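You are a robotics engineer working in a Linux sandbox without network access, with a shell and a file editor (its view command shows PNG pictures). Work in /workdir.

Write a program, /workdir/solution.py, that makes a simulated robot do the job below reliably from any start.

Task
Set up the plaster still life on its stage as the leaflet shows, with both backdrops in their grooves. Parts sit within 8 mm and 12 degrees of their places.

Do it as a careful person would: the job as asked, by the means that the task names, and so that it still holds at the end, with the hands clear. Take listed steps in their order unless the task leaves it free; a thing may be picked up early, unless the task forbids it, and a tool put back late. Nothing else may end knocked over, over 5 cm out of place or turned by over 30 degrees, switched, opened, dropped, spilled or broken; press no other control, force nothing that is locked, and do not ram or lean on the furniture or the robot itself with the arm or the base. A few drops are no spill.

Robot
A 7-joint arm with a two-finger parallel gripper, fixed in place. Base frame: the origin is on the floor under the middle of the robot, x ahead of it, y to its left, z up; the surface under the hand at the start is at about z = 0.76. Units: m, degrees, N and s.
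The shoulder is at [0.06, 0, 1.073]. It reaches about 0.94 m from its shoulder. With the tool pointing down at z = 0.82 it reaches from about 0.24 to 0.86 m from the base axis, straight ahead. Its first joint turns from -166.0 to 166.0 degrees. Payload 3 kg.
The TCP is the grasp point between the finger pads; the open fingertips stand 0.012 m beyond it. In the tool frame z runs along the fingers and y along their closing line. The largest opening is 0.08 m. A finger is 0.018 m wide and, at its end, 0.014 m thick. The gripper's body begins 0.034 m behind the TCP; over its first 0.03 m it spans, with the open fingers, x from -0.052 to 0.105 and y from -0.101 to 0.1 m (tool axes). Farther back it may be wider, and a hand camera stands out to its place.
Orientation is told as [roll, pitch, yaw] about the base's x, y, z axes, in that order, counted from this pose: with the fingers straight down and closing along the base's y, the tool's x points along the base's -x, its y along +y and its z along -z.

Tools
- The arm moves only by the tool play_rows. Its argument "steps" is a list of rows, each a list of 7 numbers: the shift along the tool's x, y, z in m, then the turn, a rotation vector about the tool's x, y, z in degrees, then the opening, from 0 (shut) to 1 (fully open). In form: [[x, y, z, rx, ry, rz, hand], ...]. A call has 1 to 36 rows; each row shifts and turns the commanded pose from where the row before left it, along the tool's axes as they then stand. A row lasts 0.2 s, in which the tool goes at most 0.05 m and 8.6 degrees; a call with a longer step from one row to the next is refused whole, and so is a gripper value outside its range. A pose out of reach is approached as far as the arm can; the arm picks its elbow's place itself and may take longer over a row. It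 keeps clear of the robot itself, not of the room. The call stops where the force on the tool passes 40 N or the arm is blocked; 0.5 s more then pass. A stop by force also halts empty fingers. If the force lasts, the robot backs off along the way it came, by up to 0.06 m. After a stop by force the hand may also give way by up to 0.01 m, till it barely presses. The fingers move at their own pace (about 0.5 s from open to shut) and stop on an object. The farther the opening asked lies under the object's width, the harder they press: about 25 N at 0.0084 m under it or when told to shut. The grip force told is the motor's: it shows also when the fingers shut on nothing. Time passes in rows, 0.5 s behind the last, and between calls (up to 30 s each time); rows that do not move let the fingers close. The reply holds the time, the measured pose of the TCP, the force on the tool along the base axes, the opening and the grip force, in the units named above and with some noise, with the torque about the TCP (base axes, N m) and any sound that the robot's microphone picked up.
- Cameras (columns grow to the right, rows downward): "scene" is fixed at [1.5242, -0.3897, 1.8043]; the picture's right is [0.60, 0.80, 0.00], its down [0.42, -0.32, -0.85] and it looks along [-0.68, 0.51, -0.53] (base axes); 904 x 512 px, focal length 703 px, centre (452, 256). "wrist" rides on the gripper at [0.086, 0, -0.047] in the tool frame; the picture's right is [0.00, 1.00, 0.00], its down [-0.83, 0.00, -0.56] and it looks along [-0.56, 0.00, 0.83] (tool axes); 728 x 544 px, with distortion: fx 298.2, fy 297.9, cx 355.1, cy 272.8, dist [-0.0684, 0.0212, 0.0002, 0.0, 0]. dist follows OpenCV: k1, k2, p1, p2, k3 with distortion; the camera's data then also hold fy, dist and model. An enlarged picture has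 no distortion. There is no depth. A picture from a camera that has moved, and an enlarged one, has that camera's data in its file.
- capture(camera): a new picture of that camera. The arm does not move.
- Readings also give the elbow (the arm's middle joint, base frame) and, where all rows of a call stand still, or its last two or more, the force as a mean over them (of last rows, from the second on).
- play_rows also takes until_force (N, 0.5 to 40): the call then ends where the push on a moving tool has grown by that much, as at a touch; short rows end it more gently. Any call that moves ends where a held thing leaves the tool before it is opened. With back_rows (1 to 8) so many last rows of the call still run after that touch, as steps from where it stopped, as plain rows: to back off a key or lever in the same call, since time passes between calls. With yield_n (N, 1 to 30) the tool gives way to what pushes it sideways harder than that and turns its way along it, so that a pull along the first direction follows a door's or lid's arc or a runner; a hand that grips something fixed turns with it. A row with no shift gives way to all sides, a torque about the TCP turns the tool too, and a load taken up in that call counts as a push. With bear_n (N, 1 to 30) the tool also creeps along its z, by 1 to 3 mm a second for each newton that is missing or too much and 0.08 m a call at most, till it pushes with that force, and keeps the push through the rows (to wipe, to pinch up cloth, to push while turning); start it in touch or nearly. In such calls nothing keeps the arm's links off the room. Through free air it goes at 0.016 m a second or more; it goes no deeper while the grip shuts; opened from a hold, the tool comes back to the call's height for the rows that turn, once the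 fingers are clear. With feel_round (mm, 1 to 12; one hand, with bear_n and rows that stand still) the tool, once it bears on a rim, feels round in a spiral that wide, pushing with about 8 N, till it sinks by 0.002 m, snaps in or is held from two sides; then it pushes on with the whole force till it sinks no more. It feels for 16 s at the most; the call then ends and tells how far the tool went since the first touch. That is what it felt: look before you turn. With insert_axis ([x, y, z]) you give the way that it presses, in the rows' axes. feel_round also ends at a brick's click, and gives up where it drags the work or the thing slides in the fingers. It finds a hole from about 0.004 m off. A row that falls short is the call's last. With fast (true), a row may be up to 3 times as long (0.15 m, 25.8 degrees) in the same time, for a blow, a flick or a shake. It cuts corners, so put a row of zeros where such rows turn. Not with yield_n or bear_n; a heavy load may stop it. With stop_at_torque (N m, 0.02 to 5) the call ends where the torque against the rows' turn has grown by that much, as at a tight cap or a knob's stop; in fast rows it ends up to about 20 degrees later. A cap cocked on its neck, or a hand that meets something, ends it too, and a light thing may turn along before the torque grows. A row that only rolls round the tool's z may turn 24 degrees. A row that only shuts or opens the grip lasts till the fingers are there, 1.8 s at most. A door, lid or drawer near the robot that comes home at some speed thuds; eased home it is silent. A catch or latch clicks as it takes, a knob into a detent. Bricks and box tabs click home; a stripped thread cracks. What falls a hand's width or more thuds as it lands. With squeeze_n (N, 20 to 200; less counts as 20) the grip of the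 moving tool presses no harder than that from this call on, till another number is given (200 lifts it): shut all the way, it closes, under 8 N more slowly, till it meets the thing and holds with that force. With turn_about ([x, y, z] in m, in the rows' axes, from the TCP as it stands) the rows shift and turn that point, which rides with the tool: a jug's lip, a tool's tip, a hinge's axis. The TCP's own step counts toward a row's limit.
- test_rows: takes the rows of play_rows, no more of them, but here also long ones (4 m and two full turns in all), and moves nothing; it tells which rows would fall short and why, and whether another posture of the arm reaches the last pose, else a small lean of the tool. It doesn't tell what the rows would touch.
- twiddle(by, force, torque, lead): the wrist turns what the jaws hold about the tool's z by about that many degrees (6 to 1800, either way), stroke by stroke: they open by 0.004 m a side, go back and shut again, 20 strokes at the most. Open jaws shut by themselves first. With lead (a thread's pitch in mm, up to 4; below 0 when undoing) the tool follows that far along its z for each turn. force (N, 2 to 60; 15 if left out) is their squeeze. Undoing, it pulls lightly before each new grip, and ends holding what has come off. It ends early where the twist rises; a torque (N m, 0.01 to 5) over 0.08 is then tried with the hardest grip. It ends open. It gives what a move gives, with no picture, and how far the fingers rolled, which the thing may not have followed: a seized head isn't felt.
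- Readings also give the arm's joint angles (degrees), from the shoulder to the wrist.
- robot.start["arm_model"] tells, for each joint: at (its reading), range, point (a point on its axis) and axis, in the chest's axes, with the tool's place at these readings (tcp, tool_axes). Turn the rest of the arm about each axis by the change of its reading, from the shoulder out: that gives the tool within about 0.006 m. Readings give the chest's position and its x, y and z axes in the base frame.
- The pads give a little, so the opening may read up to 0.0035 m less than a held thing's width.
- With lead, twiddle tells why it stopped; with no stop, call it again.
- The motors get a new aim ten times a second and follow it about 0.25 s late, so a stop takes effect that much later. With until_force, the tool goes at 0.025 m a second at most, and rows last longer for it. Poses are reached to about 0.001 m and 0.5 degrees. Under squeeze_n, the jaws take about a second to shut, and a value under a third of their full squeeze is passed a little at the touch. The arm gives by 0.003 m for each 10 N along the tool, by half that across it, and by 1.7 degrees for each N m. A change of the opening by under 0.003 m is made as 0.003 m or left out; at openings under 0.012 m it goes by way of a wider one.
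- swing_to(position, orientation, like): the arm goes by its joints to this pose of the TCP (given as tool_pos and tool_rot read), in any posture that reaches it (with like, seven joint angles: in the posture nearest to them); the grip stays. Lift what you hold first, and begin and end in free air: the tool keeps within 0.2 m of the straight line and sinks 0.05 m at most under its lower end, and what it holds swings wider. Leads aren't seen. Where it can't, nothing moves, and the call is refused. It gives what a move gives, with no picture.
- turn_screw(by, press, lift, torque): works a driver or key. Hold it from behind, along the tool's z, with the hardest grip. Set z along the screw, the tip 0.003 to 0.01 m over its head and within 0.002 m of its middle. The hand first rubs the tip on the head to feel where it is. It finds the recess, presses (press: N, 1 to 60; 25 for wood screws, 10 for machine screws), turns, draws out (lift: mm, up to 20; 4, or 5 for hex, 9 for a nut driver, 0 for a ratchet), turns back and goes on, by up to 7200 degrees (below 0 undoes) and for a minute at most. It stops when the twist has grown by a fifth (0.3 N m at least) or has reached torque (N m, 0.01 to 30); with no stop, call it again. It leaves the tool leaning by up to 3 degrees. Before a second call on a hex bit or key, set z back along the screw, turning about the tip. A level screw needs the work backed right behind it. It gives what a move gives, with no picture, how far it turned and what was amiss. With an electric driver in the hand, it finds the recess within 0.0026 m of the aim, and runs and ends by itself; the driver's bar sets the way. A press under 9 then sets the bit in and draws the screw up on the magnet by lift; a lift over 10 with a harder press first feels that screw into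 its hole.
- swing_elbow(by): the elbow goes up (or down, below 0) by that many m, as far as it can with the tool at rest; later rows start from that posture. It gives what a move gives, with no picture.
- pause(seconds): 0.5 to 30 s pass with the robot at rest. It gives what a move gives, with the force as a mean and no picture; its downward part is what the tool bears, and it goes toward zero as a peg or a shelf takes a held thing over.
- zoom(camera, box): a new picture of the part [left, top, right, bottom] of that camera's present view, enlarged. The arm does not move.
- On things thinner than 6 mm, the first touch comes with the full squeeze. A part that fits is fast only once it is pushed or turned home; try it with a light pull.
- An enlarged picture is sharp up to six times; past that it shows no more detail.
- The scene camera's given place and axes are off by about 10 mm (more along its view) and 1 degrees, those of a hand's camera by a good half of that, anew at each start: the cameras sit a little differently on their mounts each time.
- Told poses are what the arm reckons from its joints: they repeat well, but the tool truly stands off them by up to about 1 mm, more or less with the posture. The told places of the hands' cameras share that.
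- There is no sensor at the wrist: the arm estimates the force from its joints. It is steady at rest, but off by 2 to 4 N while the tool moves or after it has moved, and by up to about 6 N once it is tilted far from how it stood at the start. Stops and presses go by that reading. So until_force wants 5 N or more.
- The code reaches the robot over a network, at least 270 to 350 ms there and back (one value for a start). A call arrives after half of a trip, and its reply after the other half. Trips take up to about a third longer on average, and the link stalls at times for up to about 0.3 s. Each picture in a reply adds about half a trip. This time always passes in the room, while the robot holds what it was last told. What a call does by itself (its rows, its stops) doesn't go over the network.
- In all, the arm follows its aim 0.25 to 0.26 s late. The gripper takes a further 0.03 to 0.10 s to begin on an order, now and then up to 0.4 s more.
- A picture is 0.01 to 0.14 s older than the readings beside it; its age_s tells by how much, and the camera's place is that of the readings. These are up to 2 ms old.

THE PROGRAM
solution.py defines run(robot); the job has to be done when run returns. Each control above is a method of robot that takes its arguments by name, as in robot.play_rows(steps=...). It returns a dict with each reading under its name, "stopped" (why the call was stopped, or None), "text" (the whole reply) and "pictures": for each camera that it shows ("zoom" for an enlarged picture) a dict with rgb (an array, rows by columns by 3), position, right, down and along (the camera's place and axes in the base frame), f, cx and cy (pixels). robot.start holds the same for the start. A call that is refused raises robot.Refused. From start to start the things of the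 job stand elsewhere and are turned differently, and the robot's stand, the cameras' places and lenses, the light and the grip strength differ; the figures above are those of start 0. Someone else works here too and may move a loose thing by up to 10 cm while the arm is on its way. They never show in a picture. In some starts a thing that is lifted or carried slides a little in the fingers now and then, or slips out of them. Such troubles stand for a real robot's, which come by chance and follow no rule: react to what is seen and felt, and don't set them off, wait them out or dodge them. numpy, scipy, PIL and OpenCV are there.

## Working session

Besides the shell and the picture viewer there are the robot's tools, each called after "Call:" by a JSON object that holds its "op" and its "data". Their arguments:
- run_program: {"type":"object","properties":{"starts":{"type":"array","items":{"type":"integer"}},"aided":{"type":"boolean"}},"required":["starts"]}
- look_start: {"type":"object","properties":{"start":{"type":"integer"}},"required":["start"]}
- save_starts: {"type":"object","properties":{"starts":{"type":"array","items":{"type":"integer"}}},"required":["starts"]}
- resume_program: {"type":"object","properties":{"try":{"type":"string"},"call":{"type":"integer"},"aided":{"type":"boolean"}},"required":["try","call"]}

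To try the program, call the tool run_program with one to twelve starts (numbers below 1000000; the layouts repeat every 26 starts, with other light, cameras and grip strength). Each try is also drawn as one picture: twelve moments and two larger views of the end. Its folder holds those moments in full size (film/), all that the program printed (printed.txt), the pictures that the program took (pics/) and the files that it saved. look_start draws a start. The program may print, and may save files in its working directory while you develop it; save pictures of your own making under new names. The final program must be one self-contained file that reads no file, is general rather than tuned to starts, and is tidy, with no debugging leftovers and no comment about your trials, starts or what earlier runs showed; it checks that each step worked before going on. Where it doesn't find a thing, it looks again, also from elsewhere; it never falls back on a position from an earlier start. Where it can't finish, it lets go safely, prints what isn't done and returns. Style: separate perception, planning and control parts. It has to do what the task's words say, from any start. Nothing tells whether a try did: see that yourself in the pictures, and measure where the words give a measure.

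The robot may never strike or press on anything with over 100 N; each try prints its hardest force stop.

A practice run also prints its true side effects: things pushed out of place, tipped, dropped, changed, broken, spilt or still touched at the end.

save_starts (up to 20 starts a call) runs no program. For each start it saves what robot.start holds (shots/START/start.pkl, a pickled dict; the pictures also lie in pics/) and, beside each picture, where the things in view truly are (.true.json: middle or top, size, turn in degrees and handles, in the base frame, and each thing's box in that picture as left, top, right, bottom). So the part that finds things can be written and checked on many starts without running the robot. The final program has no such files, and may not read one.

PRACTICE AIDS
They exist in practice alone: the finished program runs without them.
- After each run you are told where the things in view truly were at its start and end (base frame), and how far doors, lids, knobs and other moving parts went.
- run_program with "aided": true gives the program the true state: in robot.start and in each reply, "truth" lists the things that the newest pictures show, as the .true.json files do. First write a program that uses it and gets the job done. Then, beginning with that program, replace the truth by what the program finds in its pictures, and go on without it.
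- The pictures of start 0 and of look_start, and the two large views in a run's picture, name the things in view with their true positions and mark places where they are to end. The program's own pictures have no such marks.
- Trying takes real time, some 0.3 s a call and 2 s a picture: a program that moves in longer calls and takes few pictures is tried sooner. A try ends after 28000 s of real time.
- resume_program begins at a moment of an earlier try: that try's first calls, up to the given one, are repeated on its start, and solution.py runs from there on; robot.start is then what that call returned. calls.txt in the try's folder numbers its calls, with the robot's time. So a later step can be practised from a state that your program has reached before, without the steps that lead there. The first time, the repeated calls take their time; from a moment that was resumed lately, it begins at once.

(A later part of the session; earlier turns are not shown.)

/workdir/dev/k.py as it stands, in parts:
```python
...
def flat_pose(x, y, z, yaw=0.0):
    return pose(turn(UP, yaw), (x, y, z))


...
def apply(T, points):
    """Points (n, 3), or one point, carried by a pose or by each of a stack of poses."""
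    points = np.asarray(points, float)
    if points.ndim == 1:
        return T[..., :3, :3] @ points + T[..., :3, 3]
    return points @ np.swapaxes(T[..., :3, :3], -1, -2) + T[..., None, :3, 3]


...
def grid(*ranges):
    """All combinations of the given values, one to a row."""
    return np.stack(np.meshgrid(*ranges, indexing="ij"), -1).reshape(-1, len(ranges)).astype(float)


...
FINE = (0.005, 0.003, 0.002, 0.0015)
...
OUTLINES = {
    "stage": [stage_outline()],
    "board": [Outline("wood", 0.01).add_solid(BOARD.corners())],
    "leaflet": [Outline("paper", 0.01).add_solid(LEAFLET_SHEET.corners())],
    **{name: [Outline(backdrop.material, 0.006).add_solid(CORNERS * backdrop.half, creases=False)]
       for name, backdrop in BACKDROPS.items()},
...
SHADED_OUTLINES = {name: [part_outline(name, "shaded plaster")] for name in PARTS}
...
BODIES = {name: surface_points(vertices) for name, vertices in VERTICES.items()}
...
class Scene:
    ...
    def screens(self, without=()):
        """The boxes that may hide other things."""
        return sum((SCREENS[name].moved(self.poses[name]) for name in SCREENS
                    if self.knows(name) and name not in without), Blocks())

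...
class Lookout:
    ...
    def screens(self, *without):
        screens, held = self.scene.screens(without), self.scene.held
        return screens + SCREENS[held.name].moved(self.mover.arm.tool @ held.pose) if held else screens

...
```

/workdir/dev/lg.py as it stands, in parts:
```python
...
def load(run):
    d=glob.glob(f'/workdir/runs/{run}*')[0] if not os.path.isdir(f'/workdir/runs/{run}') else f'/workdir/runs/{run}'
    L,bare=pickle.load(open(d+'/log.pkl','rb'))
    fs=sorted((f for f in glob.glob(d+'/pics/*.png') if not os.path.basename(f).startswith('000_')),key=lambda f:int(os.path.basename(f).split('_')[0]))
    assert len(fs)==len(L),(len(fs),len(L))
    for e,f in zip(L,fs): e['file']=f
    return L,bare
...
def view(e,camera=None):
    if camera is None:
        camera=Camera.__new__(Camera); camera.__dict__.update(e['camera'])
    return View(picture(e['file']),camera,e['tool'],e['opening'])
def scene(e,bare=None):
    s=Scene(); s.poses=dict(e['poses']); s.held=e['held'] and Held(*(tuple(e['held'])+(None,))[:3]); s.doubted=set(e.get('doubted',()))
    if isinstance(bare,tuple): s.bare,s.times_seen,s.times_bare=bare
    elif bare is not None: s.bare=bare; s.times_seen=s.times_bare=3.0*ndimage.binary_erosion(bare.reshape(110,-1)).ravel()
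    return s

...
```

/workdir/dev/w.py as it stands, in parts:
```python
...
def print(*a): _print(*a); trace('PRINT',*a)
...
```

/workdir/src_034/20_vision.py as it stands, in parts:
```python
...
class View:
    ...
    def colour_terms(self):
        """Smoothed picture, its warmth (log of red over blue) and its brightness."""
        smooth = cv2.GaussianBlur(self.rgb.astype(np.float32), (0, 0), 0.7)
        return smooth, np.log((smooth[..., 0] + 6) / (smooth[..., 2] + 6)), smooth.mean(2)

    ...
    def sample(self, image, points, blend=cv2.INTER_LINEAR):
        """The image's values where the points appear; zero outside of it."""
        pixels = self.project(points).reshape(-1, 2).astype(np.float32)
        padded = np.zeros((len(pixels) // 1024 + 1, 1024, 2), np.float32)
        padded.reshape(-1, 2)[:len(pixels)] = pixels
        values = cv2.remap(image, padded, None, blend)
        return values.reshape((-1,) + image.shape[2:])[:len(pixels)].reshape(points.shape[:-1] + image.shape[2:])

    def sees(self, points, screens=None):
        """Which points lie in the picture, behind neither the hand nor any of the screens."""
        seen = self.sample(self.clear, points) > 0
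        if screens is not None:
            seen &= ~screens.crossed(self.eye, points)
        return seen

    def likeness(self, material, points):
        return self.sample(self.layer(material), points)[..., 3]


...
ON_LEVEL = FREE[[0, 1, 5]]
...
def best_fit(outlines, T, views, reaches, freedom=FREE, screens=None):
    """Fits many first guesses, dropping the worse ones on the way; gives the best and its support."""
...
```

View /workdir/dev/s.png

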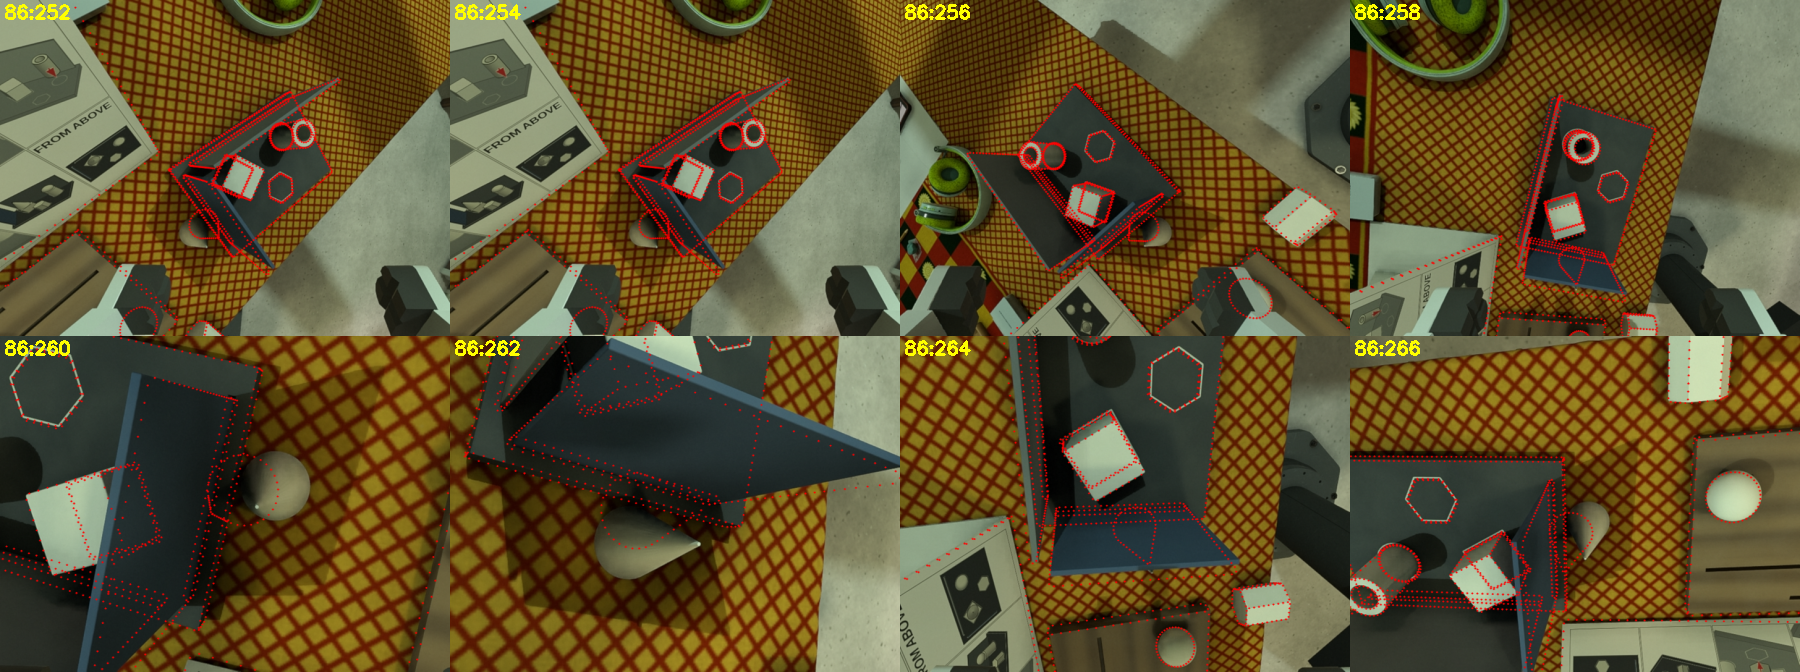

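```bash
cd /workdir; cat src/30_finding.py
```

```text
# ======================================================================================
# Perception: finding the things
# ======================================================================================

COARSE = (0.02, 0.015, 0.01, 0.007, 0.004, 0.003, 0.002, 0.002)
FINE = (0.005, 0.003, 0.002, 0.0015)


def stage_outline():
    outline = Outline("slate", 0.005).add_solid(STAGE.corners())
    for backdrop in BACKDROPS.values():
        slot = rectangle(backdrop.half[0] + GROOVE_END_PLAY, GROOVE_HALF_WIDTH, -backdrop.on_stage[2, 3])
        outline.add_patch(apply(backdrop.on_stage, slot), UP, dark=True)
    for out in (LINE_HALF_WIDTH, -LINE_HALF_WIDTH):
        for name, corners in (("cube", rectangle(0.0259 + out, 0.0259 + out)), ("tube", ring(0.023 + out, 0, 36)),
                              ("prism", ring(0.0261 + out / np.cos(np.pi / 6), 0, 6))):
            outline.add_patch(apply(MARKS[name], corners), UP, dark=out < 0)
    return outline


def part_outline(name, material):
    if name == "ball":
        return BallOutline(material, BALL_RADIUS)
    outline = Outline(material, 0.006 if name in ("cube", "prism") else 0.009).add_solid(VERTICES[name])
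    for z in (1, -1) if name == "tube" else ():
        outline.add_patch(ring(BORE_RADIUS, z * HALF_HEIGHT[name], 20), z * UP, dark=True)
    return outline


OUTLINES = {
    "stage": [stage_outline()],
    "board": [Outline("wood", 0.01).add_solid(BOARD.corners())],
    "leaflet": [Outline("paper", 0.01).add_solid(LEAFLET_SHEET.corners())],
    **{name: [Outline(backdrop.material, 0.006).add_solid(CORNERS * backdrop.half, creases=False)]
       for name, backdrop in BACKDROPS.items()},
    **{name: [part_outline(name, "plaster")] for name in PARTS},
}
SHADED_OUTLINES = {name: [part_outline(name, "shaded plaster")] for name in PARTS}


def backdrop_in(base, name):
    """A backdrop's pose in the frame of the stage or of the cast board."""
    return BACKDROPS[name].on_stage if base == "stage" else BACKDROPS[name].on_board


def gauge_colours(camera, view):
    """First guess of the colour cast and the gain, from the light things in a wide picture."""
    _, warmth, light = view.colour_terms()
    bright = (light > np.percentile(light, 60)) & (warmth < 0.7) & (view.clear > 0)
    camera.neutral = float(np.median(warmth[bright])) - 0.06
    camera.level = 0.5 * float(np.percentile(light, 90))


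def gauge_colours_on_stage(camera, stage, views):
    """The colour cast and the gain, from the stage's own colour."""
    points = apply(stage, grid(np.linspace(-0.09, 0.1, 12), np.linspace(-0.07, 0.06, 9), [0]))
    warmth, light = zip(*([np.median(v.sample(term, points)[v.sees(points)]) for term in v.colour_terms()[1:]]
                          for v in views if v.sees(points).any()))
    camera.neutral, camera.level = float(np.median(warmth)) + 0.15, float(np.median(light))


def search_level(views, probes, height, count):
    """The likeliest poses of a thing that stands level, anywhere within the arm's reach.

    A probe is a material and the points of the thing's frame where it should show."""
    cell, size, border = 0.01, 220, 45
    xy = (grid(np.arange(size), np.arange(size)) - size / 2) * cell
    maps = {}
    for material, points in probes:
        for z in np.unique(points[:, 2].round(3)):
            plane = np.column_stack([xy, np.full(len(xy), height + z)])
            seen = np.array([v.sees(plane) for v in views])
            likeness = np.array([v.likeness(material, plane) for v in views])
            mean = (likeness * seen).sum(0) / np.maximum(seen.sum(0), 1)
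            maps[material, z] = np.pad(mean.reshape(size, size).astype(np.float32), border)
    yaws = np.arange(0, 360, 6.0)
    scores = np.ones((len(yaws), size, size), np.float32)
    for score, yaw in zip(scores, yaws):
        for material, points in probes:
            cells = np.round(points @ turn(UP, yaw).T / cell).astype(int) + border
            score *= 0.1 + sum(maps[material, z][i:i + size, j:j + size]
                               for (i, j, _), z in zip(cells, points[:, 2].round(3))) / len(points)
    peaks = np.flatnonzero(scores == ndimage.maximum_filter(scores, 7, mode="wrap"))
    turns, cells = np.divmod(peaks[np.argsort(-scores.ravel()[peaks])[:count]], size * size)
    return pose(turn(UP, yaws[turns]), np.column_stack([xy[cells], np.full(len(cells), height)]))


def slab_probes(material, half_x, half_y):
    inside = grid(np.linspace(-1, 1, 7) * (half_x - 0.012), np.linspace(-1, 1, 5) * (half_y - 0.012), [0])
    around = grid(np.linspace(-1, 1, 9), np.linspace(-1, 1, 7), [0])
    around = around[np.abs(around).max(1) == 1] * [half_x + 0.015, half_y + 0.015, 0]
    return [(material, inside), ("cloth", around)]


def jolts(shift, yaws=(0,)):
    """Small level moves, to start a fit from."""
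    moves = grid([0, -shift, shift], [0, -shift, shift], [0], yaws)
    return pose(turn(UP, moves[:, 3]), moves[:, :3])


def find_base(base, standing, views, screens=None, near=None):
    """The stage or the cast board, with the named backdrops in it: anywhere, and also round where it is expected."""
    outlines = OUTLINES[base]
    probes = slab_probes(outlines[0].material, *BASES[base].halves[0, :2])
    for name in standing:
        half, material, T = BACKDROPS[name].half, BACKDROPS[name].material, backdrop_in(base, name)
        probes.append((material, apply(T, grid(np.linspace(-0.7, 0.7, 5), [0], [-0.4, 0.1, 0.6]) * half)))
        outlines = outlines + [Outline(material, 0.01).add_solid(apply(T, CORNERS * half), creases=False)]
    guesses = search_level(views, probes, TABLE + 2 * BASES[base].halves[0, 2], 8)
    guesses = [guesses, guesses @ pose(turn(UP, 180)), guesses[:3, None] @ jolts(0.015, [-5, 5])]
    if near is not None:
        guesses.append(near @ jolts(0.025))
    guesses = np.concatenate([np.reshape(T, (-1, 4, 4)) for T in guesses])
    if near is not None:
        guesses = guesses[pose_gap(guesses, near)[1] < 100]
    return best_fit(outlines, guesses, views, COARSE, ON_LEVEL, screens)


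def follow_base(base, T, views, screens):
    """Fits the stage or the cast board near this pose. A fit farther off has to be clearly better, and good."""
    near, near_support = best_fit(OUTLINES[base], T, views, FINE + (0.001,), ON_LEVEL, screens)
    guesses = T @ np.concatenate([jolts(0.007), jolts(0.025)[1:]])
    far, far_support = best_fit(OUTLINES[base], guesses, views, COARSE[2:] + (0.001,), ON_LEVEL, screens)
    if far_support < 1.25 * near_support:
        return near, near_support
    return far, far_support * (far_support > 0.5) * (pose_gap(T, far)[0] < 0.015)


def find_leaflet(views):
    """The leaflet, which stands facing the robot's side of the table."""
    lean = turn(EX, -LEAFLET_LEAN)
    sheet = grid(np.linspace(-0.19, 0.19, 9), [0], [0.03, 0.09, 0.15, 0.21, 0.27]) @ lean.T
    around = np.vstack([grid(np.linspace(-0.2, 0.2, 9), [0], [-0.02, 0.325]),
                        grid([-0.235, 0.235], [0], [0.03, 0.09, 0.15, 0.21, 0.27])]) @ lean.T
    guesses = search_level(views, [("print", sheet), ("cloth", around)], TABLE, 30)
    facing = np.sum(guesses[:, :2, 1] * guesses[:, :2, 3], 1) > 0
    guesses = guesses[facing][:12] if facing.any() else guesses
    return best_fit(OUTLINES["leaflet"], guesses, views, (0.04, 0.03) + COARSE, ON_LEVEL)


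def fill(material, points, views, screens):
    """The share of the points in the open that show the material."""
    return np.concatenate([v.likeness(material, points)[v.sees(points, screens)] for v in views] + [[0.0]]).mean()


def face_points(name):
    return grid(np.linspace(-0.85, 0.85, 6), [0], np.linspace(-0.75, 0.85, 5)) * BACKDROPS[name].half


def backdrop_fill(name, T, views, screens):
    return ramp(fill(BACKDROPS[name].material, apply(T, face_points(name)), views, screens), 0.45, 0.75)


def fit_in_slot(name, slot, views, screens):
    """A backdrop that stands at a groove: seated in it, with either end still up, or on top; and its support.

    It is given upright, however it leans in the groove's play."""
    cocked = np.degrees(GROOVE_DEPTH / (2 * BACKDROPS[name].half[0]))
    leans = pose(turn(EX, [-2, 0, 2]), np.outer([1, 0, -1], 0.002 * EY))
    freedom = np.vstack([ON_LEVEL, np.append(np.zeros(3), slot[:3, 0])])
    fits = []
    for tip, rise, starts in ((0, 0, [0]), (cocked, 0.5, [-0.003, -0.012]), (-cocked, 0.5, [0.003, 0.012]), (0, 1, [0])):
        seat = slot @ pose(turn(EY, tip), rise * GROOVE_DEPTH * UP)
        guesses = shifted(seat, np.outer(starts, slot[:3, 0]))[:, None] @ leans
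        T, support = best_fit(OUTLINES[name], guesses, views, (0.007,) + FINE + (0.0015,), freedom, screens)
        along, across, _ = apply(inverse(slot), T[:3, 3])
        support *= ramp(abs(across), 0.012, 0.008) * ramp(abs(along) / (0.02 if rise else 0.004), 1.6, 1)
        if rise == 1:
            fits.append((support, flat_pose(*T[:3, 3], yaw_of(T)), T, support))
        elif rise:
            fits.append((support, shifted(seat, along * slot[:3, 0]), T, support))
        else:
            fits.append((1.2 * support, seat, T, support))
    _, upright, T, support = max(fits, key=lambda fit: fit[0])
    trace("seat", name, np.array([f[3] for f in fits]), (inverse(slot) @ T)[:3, 3] * 1000)
    return upright, support * backdrop_fill(name, T, views, screens)


def fit_loose_backdrop(name, guesses, stage, views, screens, solids):
    """The best fit of a backdrop that is in no groove, and its support.

    It has to rest on something, and must not cover marks of the stage that show."""
    half = BACKDROPS[name].half
    fits = fit_poses(OUTLINES[name], guesses, views, COARSE, FREE, screens)
    supports = edge_support(OUTLINES[name], fits, views, 0.001, screens)
    marks = [(view, match_edges(view, OUTLINES["stage"][0], stage[None], 0.002, screens)) for view in views]
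    for k, T in enumerate(fits):
        cover = Blocks(T, half + [-0.008, 0.002, -0.008])
        covered = np.concatenate([m.strength[cover.crossed(view.eye, m.point)] for view, m in marks] + [np.zeros(30)])
        gap = solids.distance(apply(T, grid(np.linspace(-1, 1, 15), [0], np.linspace(-1, 1, 11)) * half)).min()
        supports[k] *= (ramp(covered.mean(), 0.35, 0.15) * backdrop_fill(name, T, views, screens)
                        * ramp(shown(name, T, views, screens), 0.7, 1.4)
                        * ramp(gap + GROOVE_DEPTH * (abs(T[2, 1]) < 0.1), -0.009, -0.004) * ramp(gap, 0.011, 0.006))
    return fits[np.argmax(supports)], supports.max()


def loose_backdrop_guesses(name, views, centre, radius, screens):
    """Poses near the centre, standing, leaning or lying, at which a backdrop would fill a plain patch of a view."""
    half, material, cell = BACKDROPS[name].half, BACKDROPS[name].material, 0.012
    steps, heights = np.arange(-radius - 0.13, radius + 0.13, cell), TABLE + np.arange(0.002, 0.24, cell)
    points, shape = grid(centre[0] + steps, centre[1] + steps, heights), (len(steps), len(steps), len(heights))
    seen = np.array([view.sees(points, screens) for view in views])
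    likeness = np.array([view.likeness(material, points) for view in views])
    coloured = ((likeness * seen).sum(0) / np.maximum(seen.sum(0), 1)) ** 3
    likely = (coloured > 0.5) & (np.linalg.norm((points - centre)[:, :2], axis=1) < radius) & (seen.sum(0) > 1)
    rim = grid(np.linspace(-1, 1, 6), [0], np.linspace(-1, 1, 5))
    face, rim = face_points(name), rim[np.abs(rim).max(1) == 1] * (half + 0.016)
    weights = np.append(np.full(len(face), 1 / len(face)), np.full(len(rim), -0.7 / len(rim)))
    yaw, lean, roll = grid(np.arange(0, 360, 12), np.arange(0, 91, 15), [0, 90]).T
    attitudes = turn(UP, yaw) @ turn(EX, lean) @ turn(EY, roll)
    offsets = np.round(np.vstack([face, rim]) @ np.swapaxes(attitudes, 1, 2) / cell).astype(int)
    guesses = []
    for view, in_view in zip(views, seen):
        patch = view.sample(view.patches(material), points, cv2.INTER_NEAREST).astype(int) * in_view
        sizes = np.bincount(patch[likely], minlength=2)
        for number in [number for number in np.argsort(-sizes)[:4] if number and sizes[number] > 25]:
            volume = (coloured * np.where(in_view, patch == number, 0.6)).reshape(shape)
            middles = np.flatnonzero(likely & (patch == number))
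            best = []
            for R, offset in zip(attitudes, offsets):
                at = middles[np.abs(points[middles, 2] - np.abs(R[2]) @ half - BOARD_TOP) < 0.02]
                if len(at):
                    cells = np.array(np.unravel_index(at, shape))[..., None] + offset.T[:, None]
                    scores = volume.ravel()[np.ravel_multi_index(cells, shape, mode="clip")] @ weights
                    best.append((scores.max(), pose(R, points[at[np.argmax(scores)]])))
            guesses += sorted(best, key=lambda guess: -guess[0])[:10]
    return np.reshape([T for _, T in sorted(guesses, key=lambda guess: -guess[0])], (-1, 4, 4))


def calibrate(camera, stage, views):
    """Finds the error of the camera's mount from several views of the stage; gives its pose and support."""
    camera.learn_mount(views)
    outlines = OUTLINES["stage"]
    sightings = []
    for view in views:
        T, _ = best_fit(outlines, stage @ jolts(0.014), [view], COARSE[1:5], FREE[[0, 1, 2, 5]])
        T, support = best_fit(outlines, T, [view], COARSE[3:] + (0.001,))
        if support > 0.45:
            sightings.append((view, inverse(view.pose) @ T))
    if len(sightings) < 4:
        return stage, 0.0
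    for scale in (0.02, 0.004, 0.001, 0.0004, 0.0004):
        rows, offsets, weights = [], [], []
        for view, sighting in sightings:
            seen = view.pose @ sighting
            m = match_edges(view, outlines[0], seen[None], 0.001)
            expected = apply(stage @ inverse(seen), m.point)
            R = view.pose[:3, :3]
            of_stage = np.hstack([m.normal, np.cross(expected - stage[:3, 3], m.normal)]) @ ON_LEVEL.T
            rows.append(np.hstack([of_stage, -m.normal @ R, -np.cross(m.point - view.eye, m.normal) @ R]))
            offsets.append(m.offset + np.sum((m.point - expected) * m.normal, 1))
            weights.append(m.length * m.strength)
        J, offset, weight = map(np.concatenate, (rows, offsets, weights))
        Jw = J * (weight / (1 + (offset / scale) ** 2))[:, None]
        move = np.linalg.solve(Jw.T @ J + np.diag([1e-4, 1e-4, 1e-6] + [3e-4] * 3 + [1e-5] * 3), Jw.T @ offset)
        stage = pose(turn(UP, np.degrees(move[2])) @ stage[:3, :3], stage[:3, 3] + [move[0], move[1], 0])
        camera.error = camera.error @ nudge(move[3:])
    return stage, edge_support(outlines, stage, views)[0]


def plaster_spots(views, centre, radius, screens, solids):
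    """Places near the centre where every view shows a patch of plaster with something else round it; best first."""
    cell = 0.006
    steps = np.arange(-radius, radius, cell)
    heights = TABLE + np.array([0.02, 0.034, 0.048, 0.07, 0.09])
    points = grid(centre[0] + steps, centre[1] + steps, heights)
    cores, contrasts = [], []
    for view in views:
        scale = view.f / max((np.append(centre[:2], BOARD_TOP) - view.eye) @ view.pose[:3, 2], 0.1)
        bore = cv2.getStructuringElement(cv2.MORPH_ELLIPSE, (int(BORE_RADIUS * scale) * 2 + 3,) * 2)
        white = view.layer("lit plaster")[..., 3]
        white = cv2.morphologyEx(cv2.medianBlur(white, 5), cv2.MORPH_CLOSE, bore)
        core = view.sample(cv2.GaussianBlur(white, (0, 0), 0.007 * scale), points)
        wide = view.sample(cv2.blur(white, (int(0.1 * scale),) * 2), points)
        seen = view.sees(points, screens)
        cores.append(np.where(seen, core, np.nan))
        contrasts.append(np.where(seen, core - wide, np.nan))
    seen = np.isfinite(cores).sum(0)
    core = np.nansum(cores, 0) / np.maximum(seen, 1)
    score = core ** 3 * np.nansum(contrasts, 0) / (seen + 1) * (solids.distance(points) > 0.012)
    score = score.reshape(len(steps), len(steps), len(heights))
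    peaks = np.flatnonzero((score == ndimage.maximum_filter(score, (9, 9, 7))) & (score > 0.03))
    return points[peaks[np.argsort(-score.ravel()[peaks])]]


def leaning(tilt, count):
    """Rotations that lean the z axis by this much, toward evenly spread sides."""
    return turn(UP, np.arange(count) * 360 / count) @ turn(EY, tilt)


def spun(rotations, degrees):
    return np.concatenate([rotations @ turn(UP, d) for d in degrees])


ATTITUDES = {
    "cube": np.concatenate([spun(leaning(0, 1), (0, 22, 45, 67)), spun(leaning(24, 8), (0, 30, 60))]),
    "tube": np.concatenate([leaning(0, 1), leaning(25, 6), leaning(55, 10), leaning(90, 16)[:8]]),
    "cone": np.concatenate([leaning(0, 1), leaning(25, 8), leaning(65, 8), leaning(105, 14)]),
    "ball": leaning(0, 1),
    "prism": spun(np.concatenate([leaning(0, 1), leaning(25, 6), leaning(90, 16)[:8]]), (0, 30)),
}


def surface_points(vertices):
    """Points spread over a part's surface, drawn in a little."""
    hull, spread = ConvexHull(vertices), np.random.default_rng(0)
    faces = vertices[hull.simplices]
    areas = np.linalg.norm(np.cross(faces[:, 1] - faces[:, 0], faces[:, 2] - faces[:, 0]), axis=1)
    faces = faces[spread.choice(len(faces), 300, p=areas / areas.sum())]
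    points = np.sum(faces * spread.dirichlet([1, 1, 1], len(faces))[..., None], 1)
    return points - 0.003 * unit(points - points.mean(0))


BODIES = {name: surface_points(vertices) for name, vertices in VERTICES.items()}


def shown(name, T, views, screens):
    """How many views' worth of a thing's edges lie in the open."""
    total = 0.0
    for view in views:
        _, points, _, length, _ = OUTLINES[name][0].visible(T[None], view.eye)
        total += length @ view.sees(points, screens) / length.sum()
    return total


def plaster_support(name, T, views, screens, solids):
    """How well a part at this pose is borne out: by its edges, by plaster all over it, and by resting on something."""
    filled = fill("plaster", apply(T, BODIES[name]), views, screens)
    gap = solids.distance(apply(T, VERTICES[name])).min()
    edges = edge_support(OUTLINES[name], T, views, 0.001, screens)[0]
    return edges * ramp(filled, 0.45, 0.85) * ramp(gap, 0.012, 0.004) * ramp(gap, -0.014, -0.006)


def identify_part(spot, views, screens, solids):
    """The part, lying any way, that fits a spot of plaster best: its name, pose and support."""
    fits = []
    for name, R in ATTITUDES.items():
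        T, _ = best_fit(OUTLINES[name], pose(R, spot - R @ BODIES[name].mean(0)), views, COARSE, FREE, screens)
        seen = ramp(shown(name, T, views, screens), 0.7, 1.7)
        fits.append((name, T, seen * plaster_support(name, T, views, screens, solids)))
    return max(fits, key=lambda fit: fit[2])


def follow_part(name, T, views, screens, solids, freedom=FREE):
    """Fits a part that should be near this pose; gives its pose and support."""
    guesses = shifted(T, jolts(0.006)[:, :3, 3])
    T, _ = best_fit(OUTLINES[name], guesses, views, COARSE[3:] + (0.0015,), freedom, screens)
    return T, plaster_support(name, T, views, screens, solids)


def follow_staged_part(name, T, views, screens):
    """Fits a part that should stand upright on the stage near this pose, maybe in deep shade."""
    T, edges = best_fit(SHADED_OUTLINES[name], T @ jolts(0.006), views, COARSE[3:] + (0.0015,), ON_LEVEL, screens)
    return T, edges * ramp(fill("plaster", apply(T, BODIES[name]), views, screens), 0.15, 0.35)


def shows_cloth(view, points):
    """Whether the view shows the table's cloth at each of the points."""
    red, green, blue = np.log(view.sample(cv2.GaussianBlur(view.rgb, (0, 0), view.f / 130), points) + 6.0).T
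    return view.sees(points) & (green - blue > 0.45) & (red - green > 0.1) & (red - green < 0.8)
```

```bash
cd /workdir; sed -n 1,175p src/20_vision.py; cat dev/bench.py | head -60
```

```text
# ======================================================================================
# Perception: pictures, and fitting the edges of a known shape to them
# ======================================================================================

def ramp(x, zero, one):
    return np.clip((x - zero) / (one - zero), 0, 1)


def told_pose(picture):
    axes = np.stack([picture["right"], picture["down"], picture["along"]], 1)
    return pose(Rotation.from_matrix(axes).as_matrix(), picture["position"])


class Camera:
    """What is learnt about the hand camera.

    Its told poses are the tool's pose times the mount, plus a shift in base axes; truly it sits off
    the mount by the error. Neutral is the warmth of white, level the brightness of the stage."""

    def __init__(self, picture, tool):
        told = told_pose(picture)
        self.mount = pose(tool[:3, :3].T @ told[:3, :3], CAMERA_PLACE)
        self.shift = told[:3, 3] - apply(tool, CAMERA_PLACE)
        self.error = np.eye(4)
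        self.neutral, self.level = 0.1, 70.0
        self.f, self.centre = picture["f"], np.array([picture["cx"], picture["cy"]])
        self.size = np.array(picture["rgb"].shape[1::-1])

    def learn_mount(self, views):
        """Tells the mount from the shift, given views with the tool turned in different ways."""
        A = np.vstack([np.hstack([v.tool[:3, :3], np.eye(3)]) for v in views] + [0.3 * np.eye(3, 6)])
        b = np.concatenate([v.told[:3, 3] - v.tool[:3, 3] for v in views] + [0.3 * CAMERA_PLACE])
        place, self.shift = np.split(np.linalg.lstsq(A, b, rcond=None)[0], 2)
        spin = Rotation.from_matrix([v.tool[:3, :3].T @ v.told[:3, :3] for v in views]).mean()
        self.mount = pose(spin.as_matrix(), place)


class View:
    """One picture of the hand camera, freed of distortion, with the hand masked out."""

    def __init__(self, picture, camera, tool, opening):
        self.camera, self.tool = camera, tool
        self.f, self.centre = picture["f"], np.array([picture["cx"], picture["cy"]])
        self.told = told_pose(picture)
        rgb = picture["rgb"]
        if np.any(picture.get("dist", 0)):
            ideal = np.array([[self.f, 0, self.centre[0]], [0, self.f, self.centre[1]], [0, 0, 1]])
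            real = ideal.copy()
            real[1, 1] = picture.get("fy", self.f)
            rgb = cv2.undistort(rgb, real, np.asarray(picture["dist"], float), None, ideal)
        self.rgb = rgb
        self.clear = self._outside_hand(opening)
        self._layers = {}

    @property
    def pose(self):
        return shifted(self.told, -self.camera.shift) @ self.camera.error

    @property
    def tool_then(self):
        """The tool's pose at the moment of the picture."""
        return shifted(self.told, -self.camera.shift) @ inverse(self.camera.mount)

    @property
    def eye(self):
        return self.pose[:3, 3]

    def project(self, points):
        T = self.pose
        local = (points - T[:3, 3]) @ T[:3, :3]
        return self.centre + self.f * local[..., :2] / np.maximum(local[..., 2:], 1e-3)

    def _outside_hand(self, opening):
        mask = np.ones(self.rgb.shape[:2], np.uint8)
        blocks = hand_blocks(opening)
        for k in range(BLOCKS_IN_VIEW):
            corners = apply(self.tool @ blocks.poses[k], CORNERS * (blocks.halves[k] + 0.002))
            pixels = np.clip(self.project(corners), -20000, 20000).astype(np.int32)
            cv2.fillConvexPoly(mask, cv2.convexHull(pixels), 0)
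        return mask

    def colour_terms(self):
        """Smoothed picture, its warmth (log of red over blue) and its brightness."""
        smooth = cv2.GaussianBlur(self.rgb.astype(np.float32), (0, 0), 0.7)
        return smooth, np.log((smooth[..., 0] + 6) / (smooth[..., 2] + 6)), smooth.mean(2)

    def layer(self, material):
        """Red, green, blue and how much each pixel looks like the material."""
        key = (material, self.camera.neutral)
        if key not in self._layers:
            smooth, warmth, light = self.colour_terms()
            likeness = MATERIALS[material](warmth - self.camera.neutral, light / self.camera.level)
            if len(self._layers) > 3:
                self._layers.pop(next(iter(self._layers)))
            self._layers[key] = np.dstack([smooth, likeness]).astype(np.float32)
        return self._layers[key]

    def patches(self, material):
        """Numbers, from 1 up, the patches that have the material's colour and no edge across them; the rest is 0."""
        layer = self.layer(material)
        light = cv2.GaussianBlur(np.log(layer[..., :3].mean(2) + 10), (0, 0), 1.0)
        plain = (cv2.morphologyEx(light, cv2.MORPH_GRADIENT, np.ones((3, 3))) < 0.06) & (layer[..., 3] > 0.5)
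        return cv2.connectedComponents(plain * self.clear, connectivity=4)[1].astype(np.float32)

    def sample(self, image, points, blend=cv2.INTER_LINEAR):
        """The image's values where the points appear; zero outside of it."""
        pixels = self.project(points).reshape(-1, 2).astype(np.float32)
        padded = np.zeros((len(pixels) // 1024 + 1, 1024, 2), np.float32)
        padded.reshape(-1, 2)[:len(pixels)] = pixels
        values = cv2.remap(image, padded, None, blend)
        return values.reshape((-1,) + image.shape[2:])[:len(pixels)].reshape(points.shape[:-1] + image.shape[2:])

    def sees(self, points, screens=None):
        """Which points lie in the picture, behind neither the hand nor any of the screens."""
        seen = self.sample(self.clear, points) > 0
        if screens is not None:
            seen &= ~screens.crossed(self.eye, points)
        return seen

    def likeness(self, material, points):
        return self.sample(self.layer(material), points)[..., 3]


def printed(warm, light):
    """Colourless and full of fine detail."""
    plain = ramp(np.abs(warm), 0.35, 0.2)
    detail = np.abs(light - cv2.GaussianBlur(light, (0, 0), 2.5)) * cv2.erode(plain, np.ones((5, 5)))
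    return plain * ramp(cv2.GaussianBlur(detail, (0, 0), 6), 0.03, 0.08)


def plaster(warm, light):
    """Light and colourless; in the shade it is dimmer and a little warmer."""
    bright = ramp(light * np.exp(3.5 * np.clip(warm, -0.15, 0.12)), 0.85, 1.1)
    return bright * ramp(warm, 0.31, 0.2) * ramp(warm, -0.3, -0.2)


def shaded_plaster(warm, light):
    """Between the backdrops, plaster may be as dim as they are."""
    return np.maximum(plaster(warm, light), 0.7 * ramp(warm, 0.4, 0.28) * ramp(warm, -0.3, -0.2) * ramp(light, 0.3, 0.5))


def unshaded(warm, light):
    """The warmth that a dark surface would have outside of the shade."""
    return warm + 0.2 * np.log(np.clip(light, 0.3, 1.0))


MATERIALS = {
    "print": printed,
    "cloth": lambda warm, light: ramp(warm, 0.6, 0.9),
    "wood": lambda warm, light: ramp(warm, 0.14, 0.26) * ramp(warm, 0.8, 0.6),
    "plaster": plaster,
    "shaded plaster": shaded_plaster,
    "lit plaster": lambda warm, light: plaster(warm, light) * (0.4 + 0.6 * ramp(light, 1.2, 1.7)),
    "slate": lambda warm, light: ramp(unshaded(warm, light), 0.15, 0) * ramp(warm, -0.5, -0.35) * ramp(light, 1.7, 1.3),
    "navy": lambda warm, light: ramp(warm, -0.2, -0.33),
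    "grey": lambda warm, light: ramp(unshaded(warm, light), 0.28, 0.16) * ramp(warm, -0.32, -0.2) * ramp(light, 2.3, 1.9),
    "paper": lambda warm, light: ramp(warm, 0.3, 0.18) * ramp(warm, -0.3, -0.15) * ramp(light, 0.9, 1.3),
}

SMOOTH, SHARP, PAINTED = range(3)


class Outline:
    """Points along a shape's edges, each with its direction and the normals of its two faces.

    For a painted edge the second normal points from its light side to its dark side."""

    def __init__(self, material, spacing):
        self.material, self.spacing = material, spacing
        self.rows = np.zeros((0, 14))

    def add_edge(self, a, b, normal, other, kind):
        a, b = np.asarray(a, float), np.asarray(b, float)
from lg import *
def sets(pattern,limit=10**9):
    """yields (run, callers, entries, bare)"""
    for d in sorted(glob.glob(f'/workdir/runs/{pattern}*')):
        run=os.path.basename(d)
        try: L,b=load(run)
        except Exception as x: print(run,x); continue
        G=[]
        for e in L:
            if e['call']>limit: break
            w=[f for f in e['who'] if f not in('close','wide','call')]
            key=(tuple(w),tuple(sorted(e['poses'])),tuple(np.concatenate([T[:3,3] for T in e['poses'].values()] or [[0]]).round(6)))
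            lim=4 if w[1] in('hunt_part','examine_board','views_round') else 3 if w[1]=='inspect' else 2
            if G and G[-1][0]==key and w[0]=='views_of' and len(G[-1][1])<lim: G[-1][1].append(e)
            else: G.append((key,[e]))
        for key,es in G: yield run,key[0],es,b
def views(es):
    vs=[view(es[0])]; return vs+[view(e,vs[0].camera) for e in es[1:]]
def truths(es):
    th={}
    for e in es: th.update(things(e))
    return th
def true_scene(es,bare):
    s=scene(es[0],bare)
    for n in PARTS: s.poses.pop(n,None)
    return s
```

```bash
cd /workdir/dev; cat > c9.py <<'EOF'
from lg import *
L,b=load('036_start86'); T=flat_pose(0.603,0.196,0.8)
from sheet import sheet
ims=[]
for e in L:
    if 252<=e['call']<=330:
        v=view(e); s=scene(e,b); P=apply(T,BODIES['cone']); P=P[v.sees(P,s.screens(['cone']))]
        if len(P)<100: continue
        sm,w,l=v.colour_terms(); W=v.sample(w,P)-v.camera.neutral; Lg=v.sample(l,P)/v.camera.level
        print(e['call'],len(P),np.percentile(W,[10,50,90]).round(2),np.percentile(Lg,[10,50,90]).round(2),'pl %.2f sh %.2f'%(v.likeness('plaster',P).mean(),v.likeness('shaded plaster',P).mean()), 'edges %.2f %.2f'%(best_fit(OUTLINES['cone'],T,[v],FINE,ON_LEVEL,s.screens(['cone']))[1],best_fit(SHADED_OUTLINES['cone'],T,[v],FINE,ON_LEVEL,s.screens(['cone']))[1]))
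        if e['call']==260:
            B=apply(s.poses['board'],grid(np.linspace(-0.15,0.15,20),np.linspace(-0.09,0.09,10),[0])); B=B[v.sees(B)]
            print('wood',np.percentile(v.sample(w,B)-v.camera.neutral,[10,50,90]).round(2),np.percentile(v.sample(l,B)/v.camera.level,[10,50,90]).round(2))
EOF
python c9.py; sed -n 215,321p ../src/20_vision.py
```

```text
254 300 [0.11 0.2  0.47] [0.27 1.07 1.9 ] pl 0.56 sh 0.63 edges 0.33 0.37
256 300 [-0.02  0.19  0.22] [0.26 1.05 1.88] pl 0.58 sh 0.69 edges 0.38 0.45
260 300 [0.09 0.2  0.23] [0.28 1.51 2.04] pl 0.69 sh 0.77 edges 0.39 0.46
wood [0.37 0.37 0.37] [1.47 1.47 1.47]
262 300 [-0.01  0.18  0.21] [0.39 1.24 2.  ] pl 0.70 sh 0.81 edges 0.39 0.45
266 300 [0.06 0.19 0.22] [0.44 1.51 2.18] pl 0.74 sh 0.84 edges 0.43 0.47
268 300 [0.15 0.2  0.23] [0.87 1.71 1.97] pl 0.89 sh 0.92 edges 0.47 0.54
270 300 [-0.01  0.19  0.24] [0.35 1.13 1.87] pl 0.61 sh 0.75 edges 0.39 0.41
272 300 [0.17 0.22 0.24] [1.08 1.34 1.54] pl 0.79 sh 0.83 edges 0.64 0.64
274 300 [0.05 0.18 0.22] [0.25 0.99 2.07] pl 0.60 sh 0.72 edges 0.41 0.46
276 300 [-0.04  0.18  0.24] [0.3  0.91 1.85] pl 0.54 sh 0.66 edges 0.30 0.36
278 300 [-0.03  0.19  0.23] [0.35 1.16 1.94] pl 0.62 sh 0.75 edges 0.39 0.43
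280 300 [-0.02  0.18  0.22] [0.35 1.22 2.05] pl 0.64 sh 0.76 edges 0.39 0.43
282 300 [-0.04  0.18  0.23] [0.41 1.33 2.14] pl 0.60 sh 0.77 edges 0.34 0.39
286 175 [0.19 0.21 0.23] [1.42 1.78 2.  ] pl 0.89 sh 0.89 edges 0.61 0.62
288 300 [0.17 0.2  0.22] [1.39 1.67 1.91] pl 0.96 sh 0.96 edges 0.64 0.63
290 238 [0.19 0.21 0.23] [1.06 1.82 2.11] pl 0.84 sh 0.87 edges 0.51 0.55
292 300 [-0.1   0.14  0.2 ] [0.27 0.88 1.78] pl 0.60 sh 0.73 edges 0.37 0.45
294 300 [0.18 0.21 0.23] [1.26 1.93 2.23] pl 0.87 sh 0.88 edges 0.52 0.56
296 300 [-0.05  0.19  0.22] [0.29 1.06 2.  ] pl 0.60 sh 0.74 edges 0.33 0.43
298 300 [0.17 0.2  0.23] [1.47 1.85 2.13] pl 0.92 sh 0.92 edges 0.61 0.63
300 300 [-0.01  0.19  0.23] [0.32 1.11 1.88] pl 0.61 sh 0.74 edges 0.41 0.45
302 300 [-0.05  0.16  0.21] [0.35 1.09 2.07] pl 0.66 sh 0.78 edges 0.41 0.49
309 300 [0.12 0.2  0.23] [0.75 1.78 2.03] pl 0.86 sh 0.90 edges 0.43 0.48
311 300 [0.18 0.2  0.22] [1.42 1.75 1.95] pl 0.94 sh 0.94 edges 0.64 0.63
313 300 [0.17 0.22 0.25] [0.92 1.28 1.45] pl 0.80 sh 0.85 edges 0.49 0.58
315 300 [0.16 0.21 0.25] [0.39 1.37 2.02] pl 0.69 sh 0.77 edges 0.42 0.47
317 300 [-0.08  0.19  0.24] [0.27 0.82 1.56] pl 0.51 sh 0.63 edges 0.32 0.36
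319 200 [0.   0.13 0.2 ] [0.48 0.92 1.62] pl 0.72 sh 0.85 edges 0.60 0.62
321 300 [-0.08  0.18  0.22] [0.28 1.1  1.9 ] pl 0.62 sh 0.74 edges 0.43 0.44
323 300 [0.18 0.21 0.23] [1.29 1.76 2.  ] pl 0.91 sh 0.91 edges 0.62 0.63
325 300 [-0.03  0.16  0.22] [0.34 1.04 2.02] pl 0.64 sh 0.76 edges 0.37 0.44
329 300 [0.15 0.2  0.22] [0.88 1.96 2.23] pl 0.90 sh 0.91 edges 0.58 0.61
        out = rows[i, 9:12] + rows[i, 6:9] * (kind[i, None] != PAINTED)
        across = unit(across) * np.where(np.sum(across * out, 1, keepdims=True) < 0, -1, 1)
        R = T[k, :3, :3]
        return (k, np.einsum("nij,nj->ni", R, rows[i, :3]) + T[k, :3, 3], np.einsum("nij,nj->ni", R, across),
                length, np.where(rim[k, i], SMOOTH, kind[i]))


class BallOutline:
    """The silhouette of a ball."""

    def __init__(self, material, radius):
        self.material, self.radius, self.circle = material, radius, ring(1.0, 0.0, 40)

    def visible(self, T, eye):
        sight = eye - T[:, :3, 3]
        sin = self.radius / np.linalg.norm(sight, axis=1)[:, None, None]
        frame = pose(axes_from_z(sight, [0.6, 0.8, 0.0]))
        normals = (apply(frame, self.circle) * np.sqrt(1 - np.minimum(sin, 1) ** 2) + sin * unit(sight)[:, None])
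        k = np.repeat(np.arange(len(T)), len(self.circle))
        normals = normals.reshape(-1, 3)
        length = np.full(len(k), 2 * np.pi * self.radius / len(self.circle))
        return k, T[k, :3, 3] + self.radius * normals, normals, length, np.full(len(k), SMOOTH)


Matches = namedtuple("Matches", "pose_number point normal length offset strength")


def match_edges(view, outline, T, reach, screens=None):
    """For each visible edge point, how far across it the picture shows that edge, and how clearly."""
    found = outline.visible(T, view.eye)
    seen = view.sees(found[1], screens)
    k, points, normals, length, kind = (a[seen] for a in found)
    if len(k) == 0:
        return Matches(k, points, normals, length, length, length)
    pixel = np.median((points - view.eye) @ view.pose[:3, 2]) / view.f
    step = max(reach / 8, 0.8 * pixel)
    n = max(2, int(np.ceil(reach / step)))
    offsets = np.arange(-n - 3, n + 4) * step
    profile = view.sample(view.layer(outline.material), points[:, None] + offsets[:, None] * normals[:, None])
    colour, likeness = profile[..., :3], profile[..., 3]
    drop = colour[:, 1:-3] - colour[:, 3:-1]
    change = np.sqrt(np.einsum("nkc,nkc->nk", drop, drop) / 3)
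    painted = kind == PAINTED
    change[painted] = np.maximum(drop[painted].mean(2), 0)
    left, middle, right = change[:, :-2], change[:, 1:-1], change[:, 2:]
    contrast = middle / (colour[:, 3:-3, 1] + 25)
    inside, outside = likeness[:, :-6], likeness[:, 6:]
    fits = np.where((kind == SMOOTH)[:, None], inside * (1 - 0.25 * outside), 0.8 * np.minimum(inside, outside))
    fits[painted] = 1
    strength = fits * contrast ** 2 / (contrast ** 2 + 0.005) * ((middle >= left) & (middle > right))
    liking = strength * np.sqrt(np.minimum(contrast, 0.4)) * np.exp(-(offsets[3:-3] / (n * step)) ** 2)
    best = (np.arange(len(k)), liking.argmax(1))
    bend = np.minimum(left[best] - 2 * middle[best] + right[best], -1e-6)
    offset = offsets[3:-3][best[1]] + step * np.clip(0.5 * (left[best] - right[best]) / bend, -0.5, 0.5)
    return Matches(k, points, normals, length, offset, strength[best])


FREE = np.eye(6)
ON_LEVEL = FREE[[0, 1, 5]]


def fit_poses(outlines, T, views, reaches, freedom=FREE, screens=None):
    """Moves each of a stack of poses till the edges of a thing's outlines lie on those in the views.

    The rows of freedom are the shifts and turns (base axes, about the shape's middle) allowed."""
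    T = np.array(T).reshape(-1, 4, 4)
    damping = freedom @ np.diag([1e-3] * 3 + [2e-6] * 3) @ freedom.T
    for reach in reaches:
        each = [match_edges(view, outline, T, reach, screens) for view in views for outline in outlines]
        m = Matches(*map(np.concatenate, zip(*each)))
        k = m.pose_number
        J = np.hstack([m.normal, np.cross(m.point - T[k, :3, 3], m.normal)]) @ freedom.T
        summing = csr_matrix((m.length * m.strength, (k, np.arange(len(k)))), (len(T), len(k)))
        move = np.zeros((len(T), len(freedom)))
        for scale in (0.6 * reach, 0.3 * reach, 0.2 * reach):
            miss = m.offset - np.sum(J * move[k], 1)
            Jw = J / (1 + (miss[:, None] / scale) ** 2)
            normal = summing @ (Jw[:, :, None] * J[:, None]).reshape(len(k), len(freedom) ** 2)
            right = summing @ (Jw * m.offset[:, None])
            move = np.linalg.solve(normal.reshape(-1, *damping.shape) + damping, right[..., None])[..., 0]
        move = move @ freedom
        T = pose(Rotation.from_rotvec(move[:, 3:]).as_matrix() @ T[:, :3, :3], T[:, :3, 3] + move[:, :3])
    return T


def edge_support(outlines, T, views, tolerance=0.001, screens=None):
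    """For each pose, the share (0 to 1) of the thing's visible edges that the views bear out."""
    T = np.reshape(T, (-1, 4, 4))
    borne, total = np.zeros(len(T)), np.full(len(T), 0.02)
    for view, outline in product(views, outlines):
        slack = max(tolerance, np.linalg.norm(T[0, :3, 3] - view.eye) / view.f)
        m = match_edges(view, outline, T, 2 * slack, screens)
        borne += np.bincount(m.pose_number, m.length * m.strength * np.exp(-0.5 * (m.offset / slack) ** 2), len(T))
        total += np.bincount(m.pose_number, m.length, len(T))
    return borne / total


def best_fit(outlines, T, views, reaches, freedom=FREE, screens=None):
    """Fits many first guesses, dropping the worse ones on the way; gives the best and its support."""
    T = np.reshape(T, (-1, 4, 4))
    for i in range(0, len(reaches), 2):
        T = fit_poses(outlines, T, views, reaches[i:i + 2], freedom, screens)
        tolerance = max(0.001, reaches[i:i + 2][-1] / 4)
        support = edge_support(outlines, T, views, tolerance, screens)
        order = np.argsort(-support)
        T = T[order[:max(2, len(T) // 3)]]
    return T[0], support[order[0]]
```

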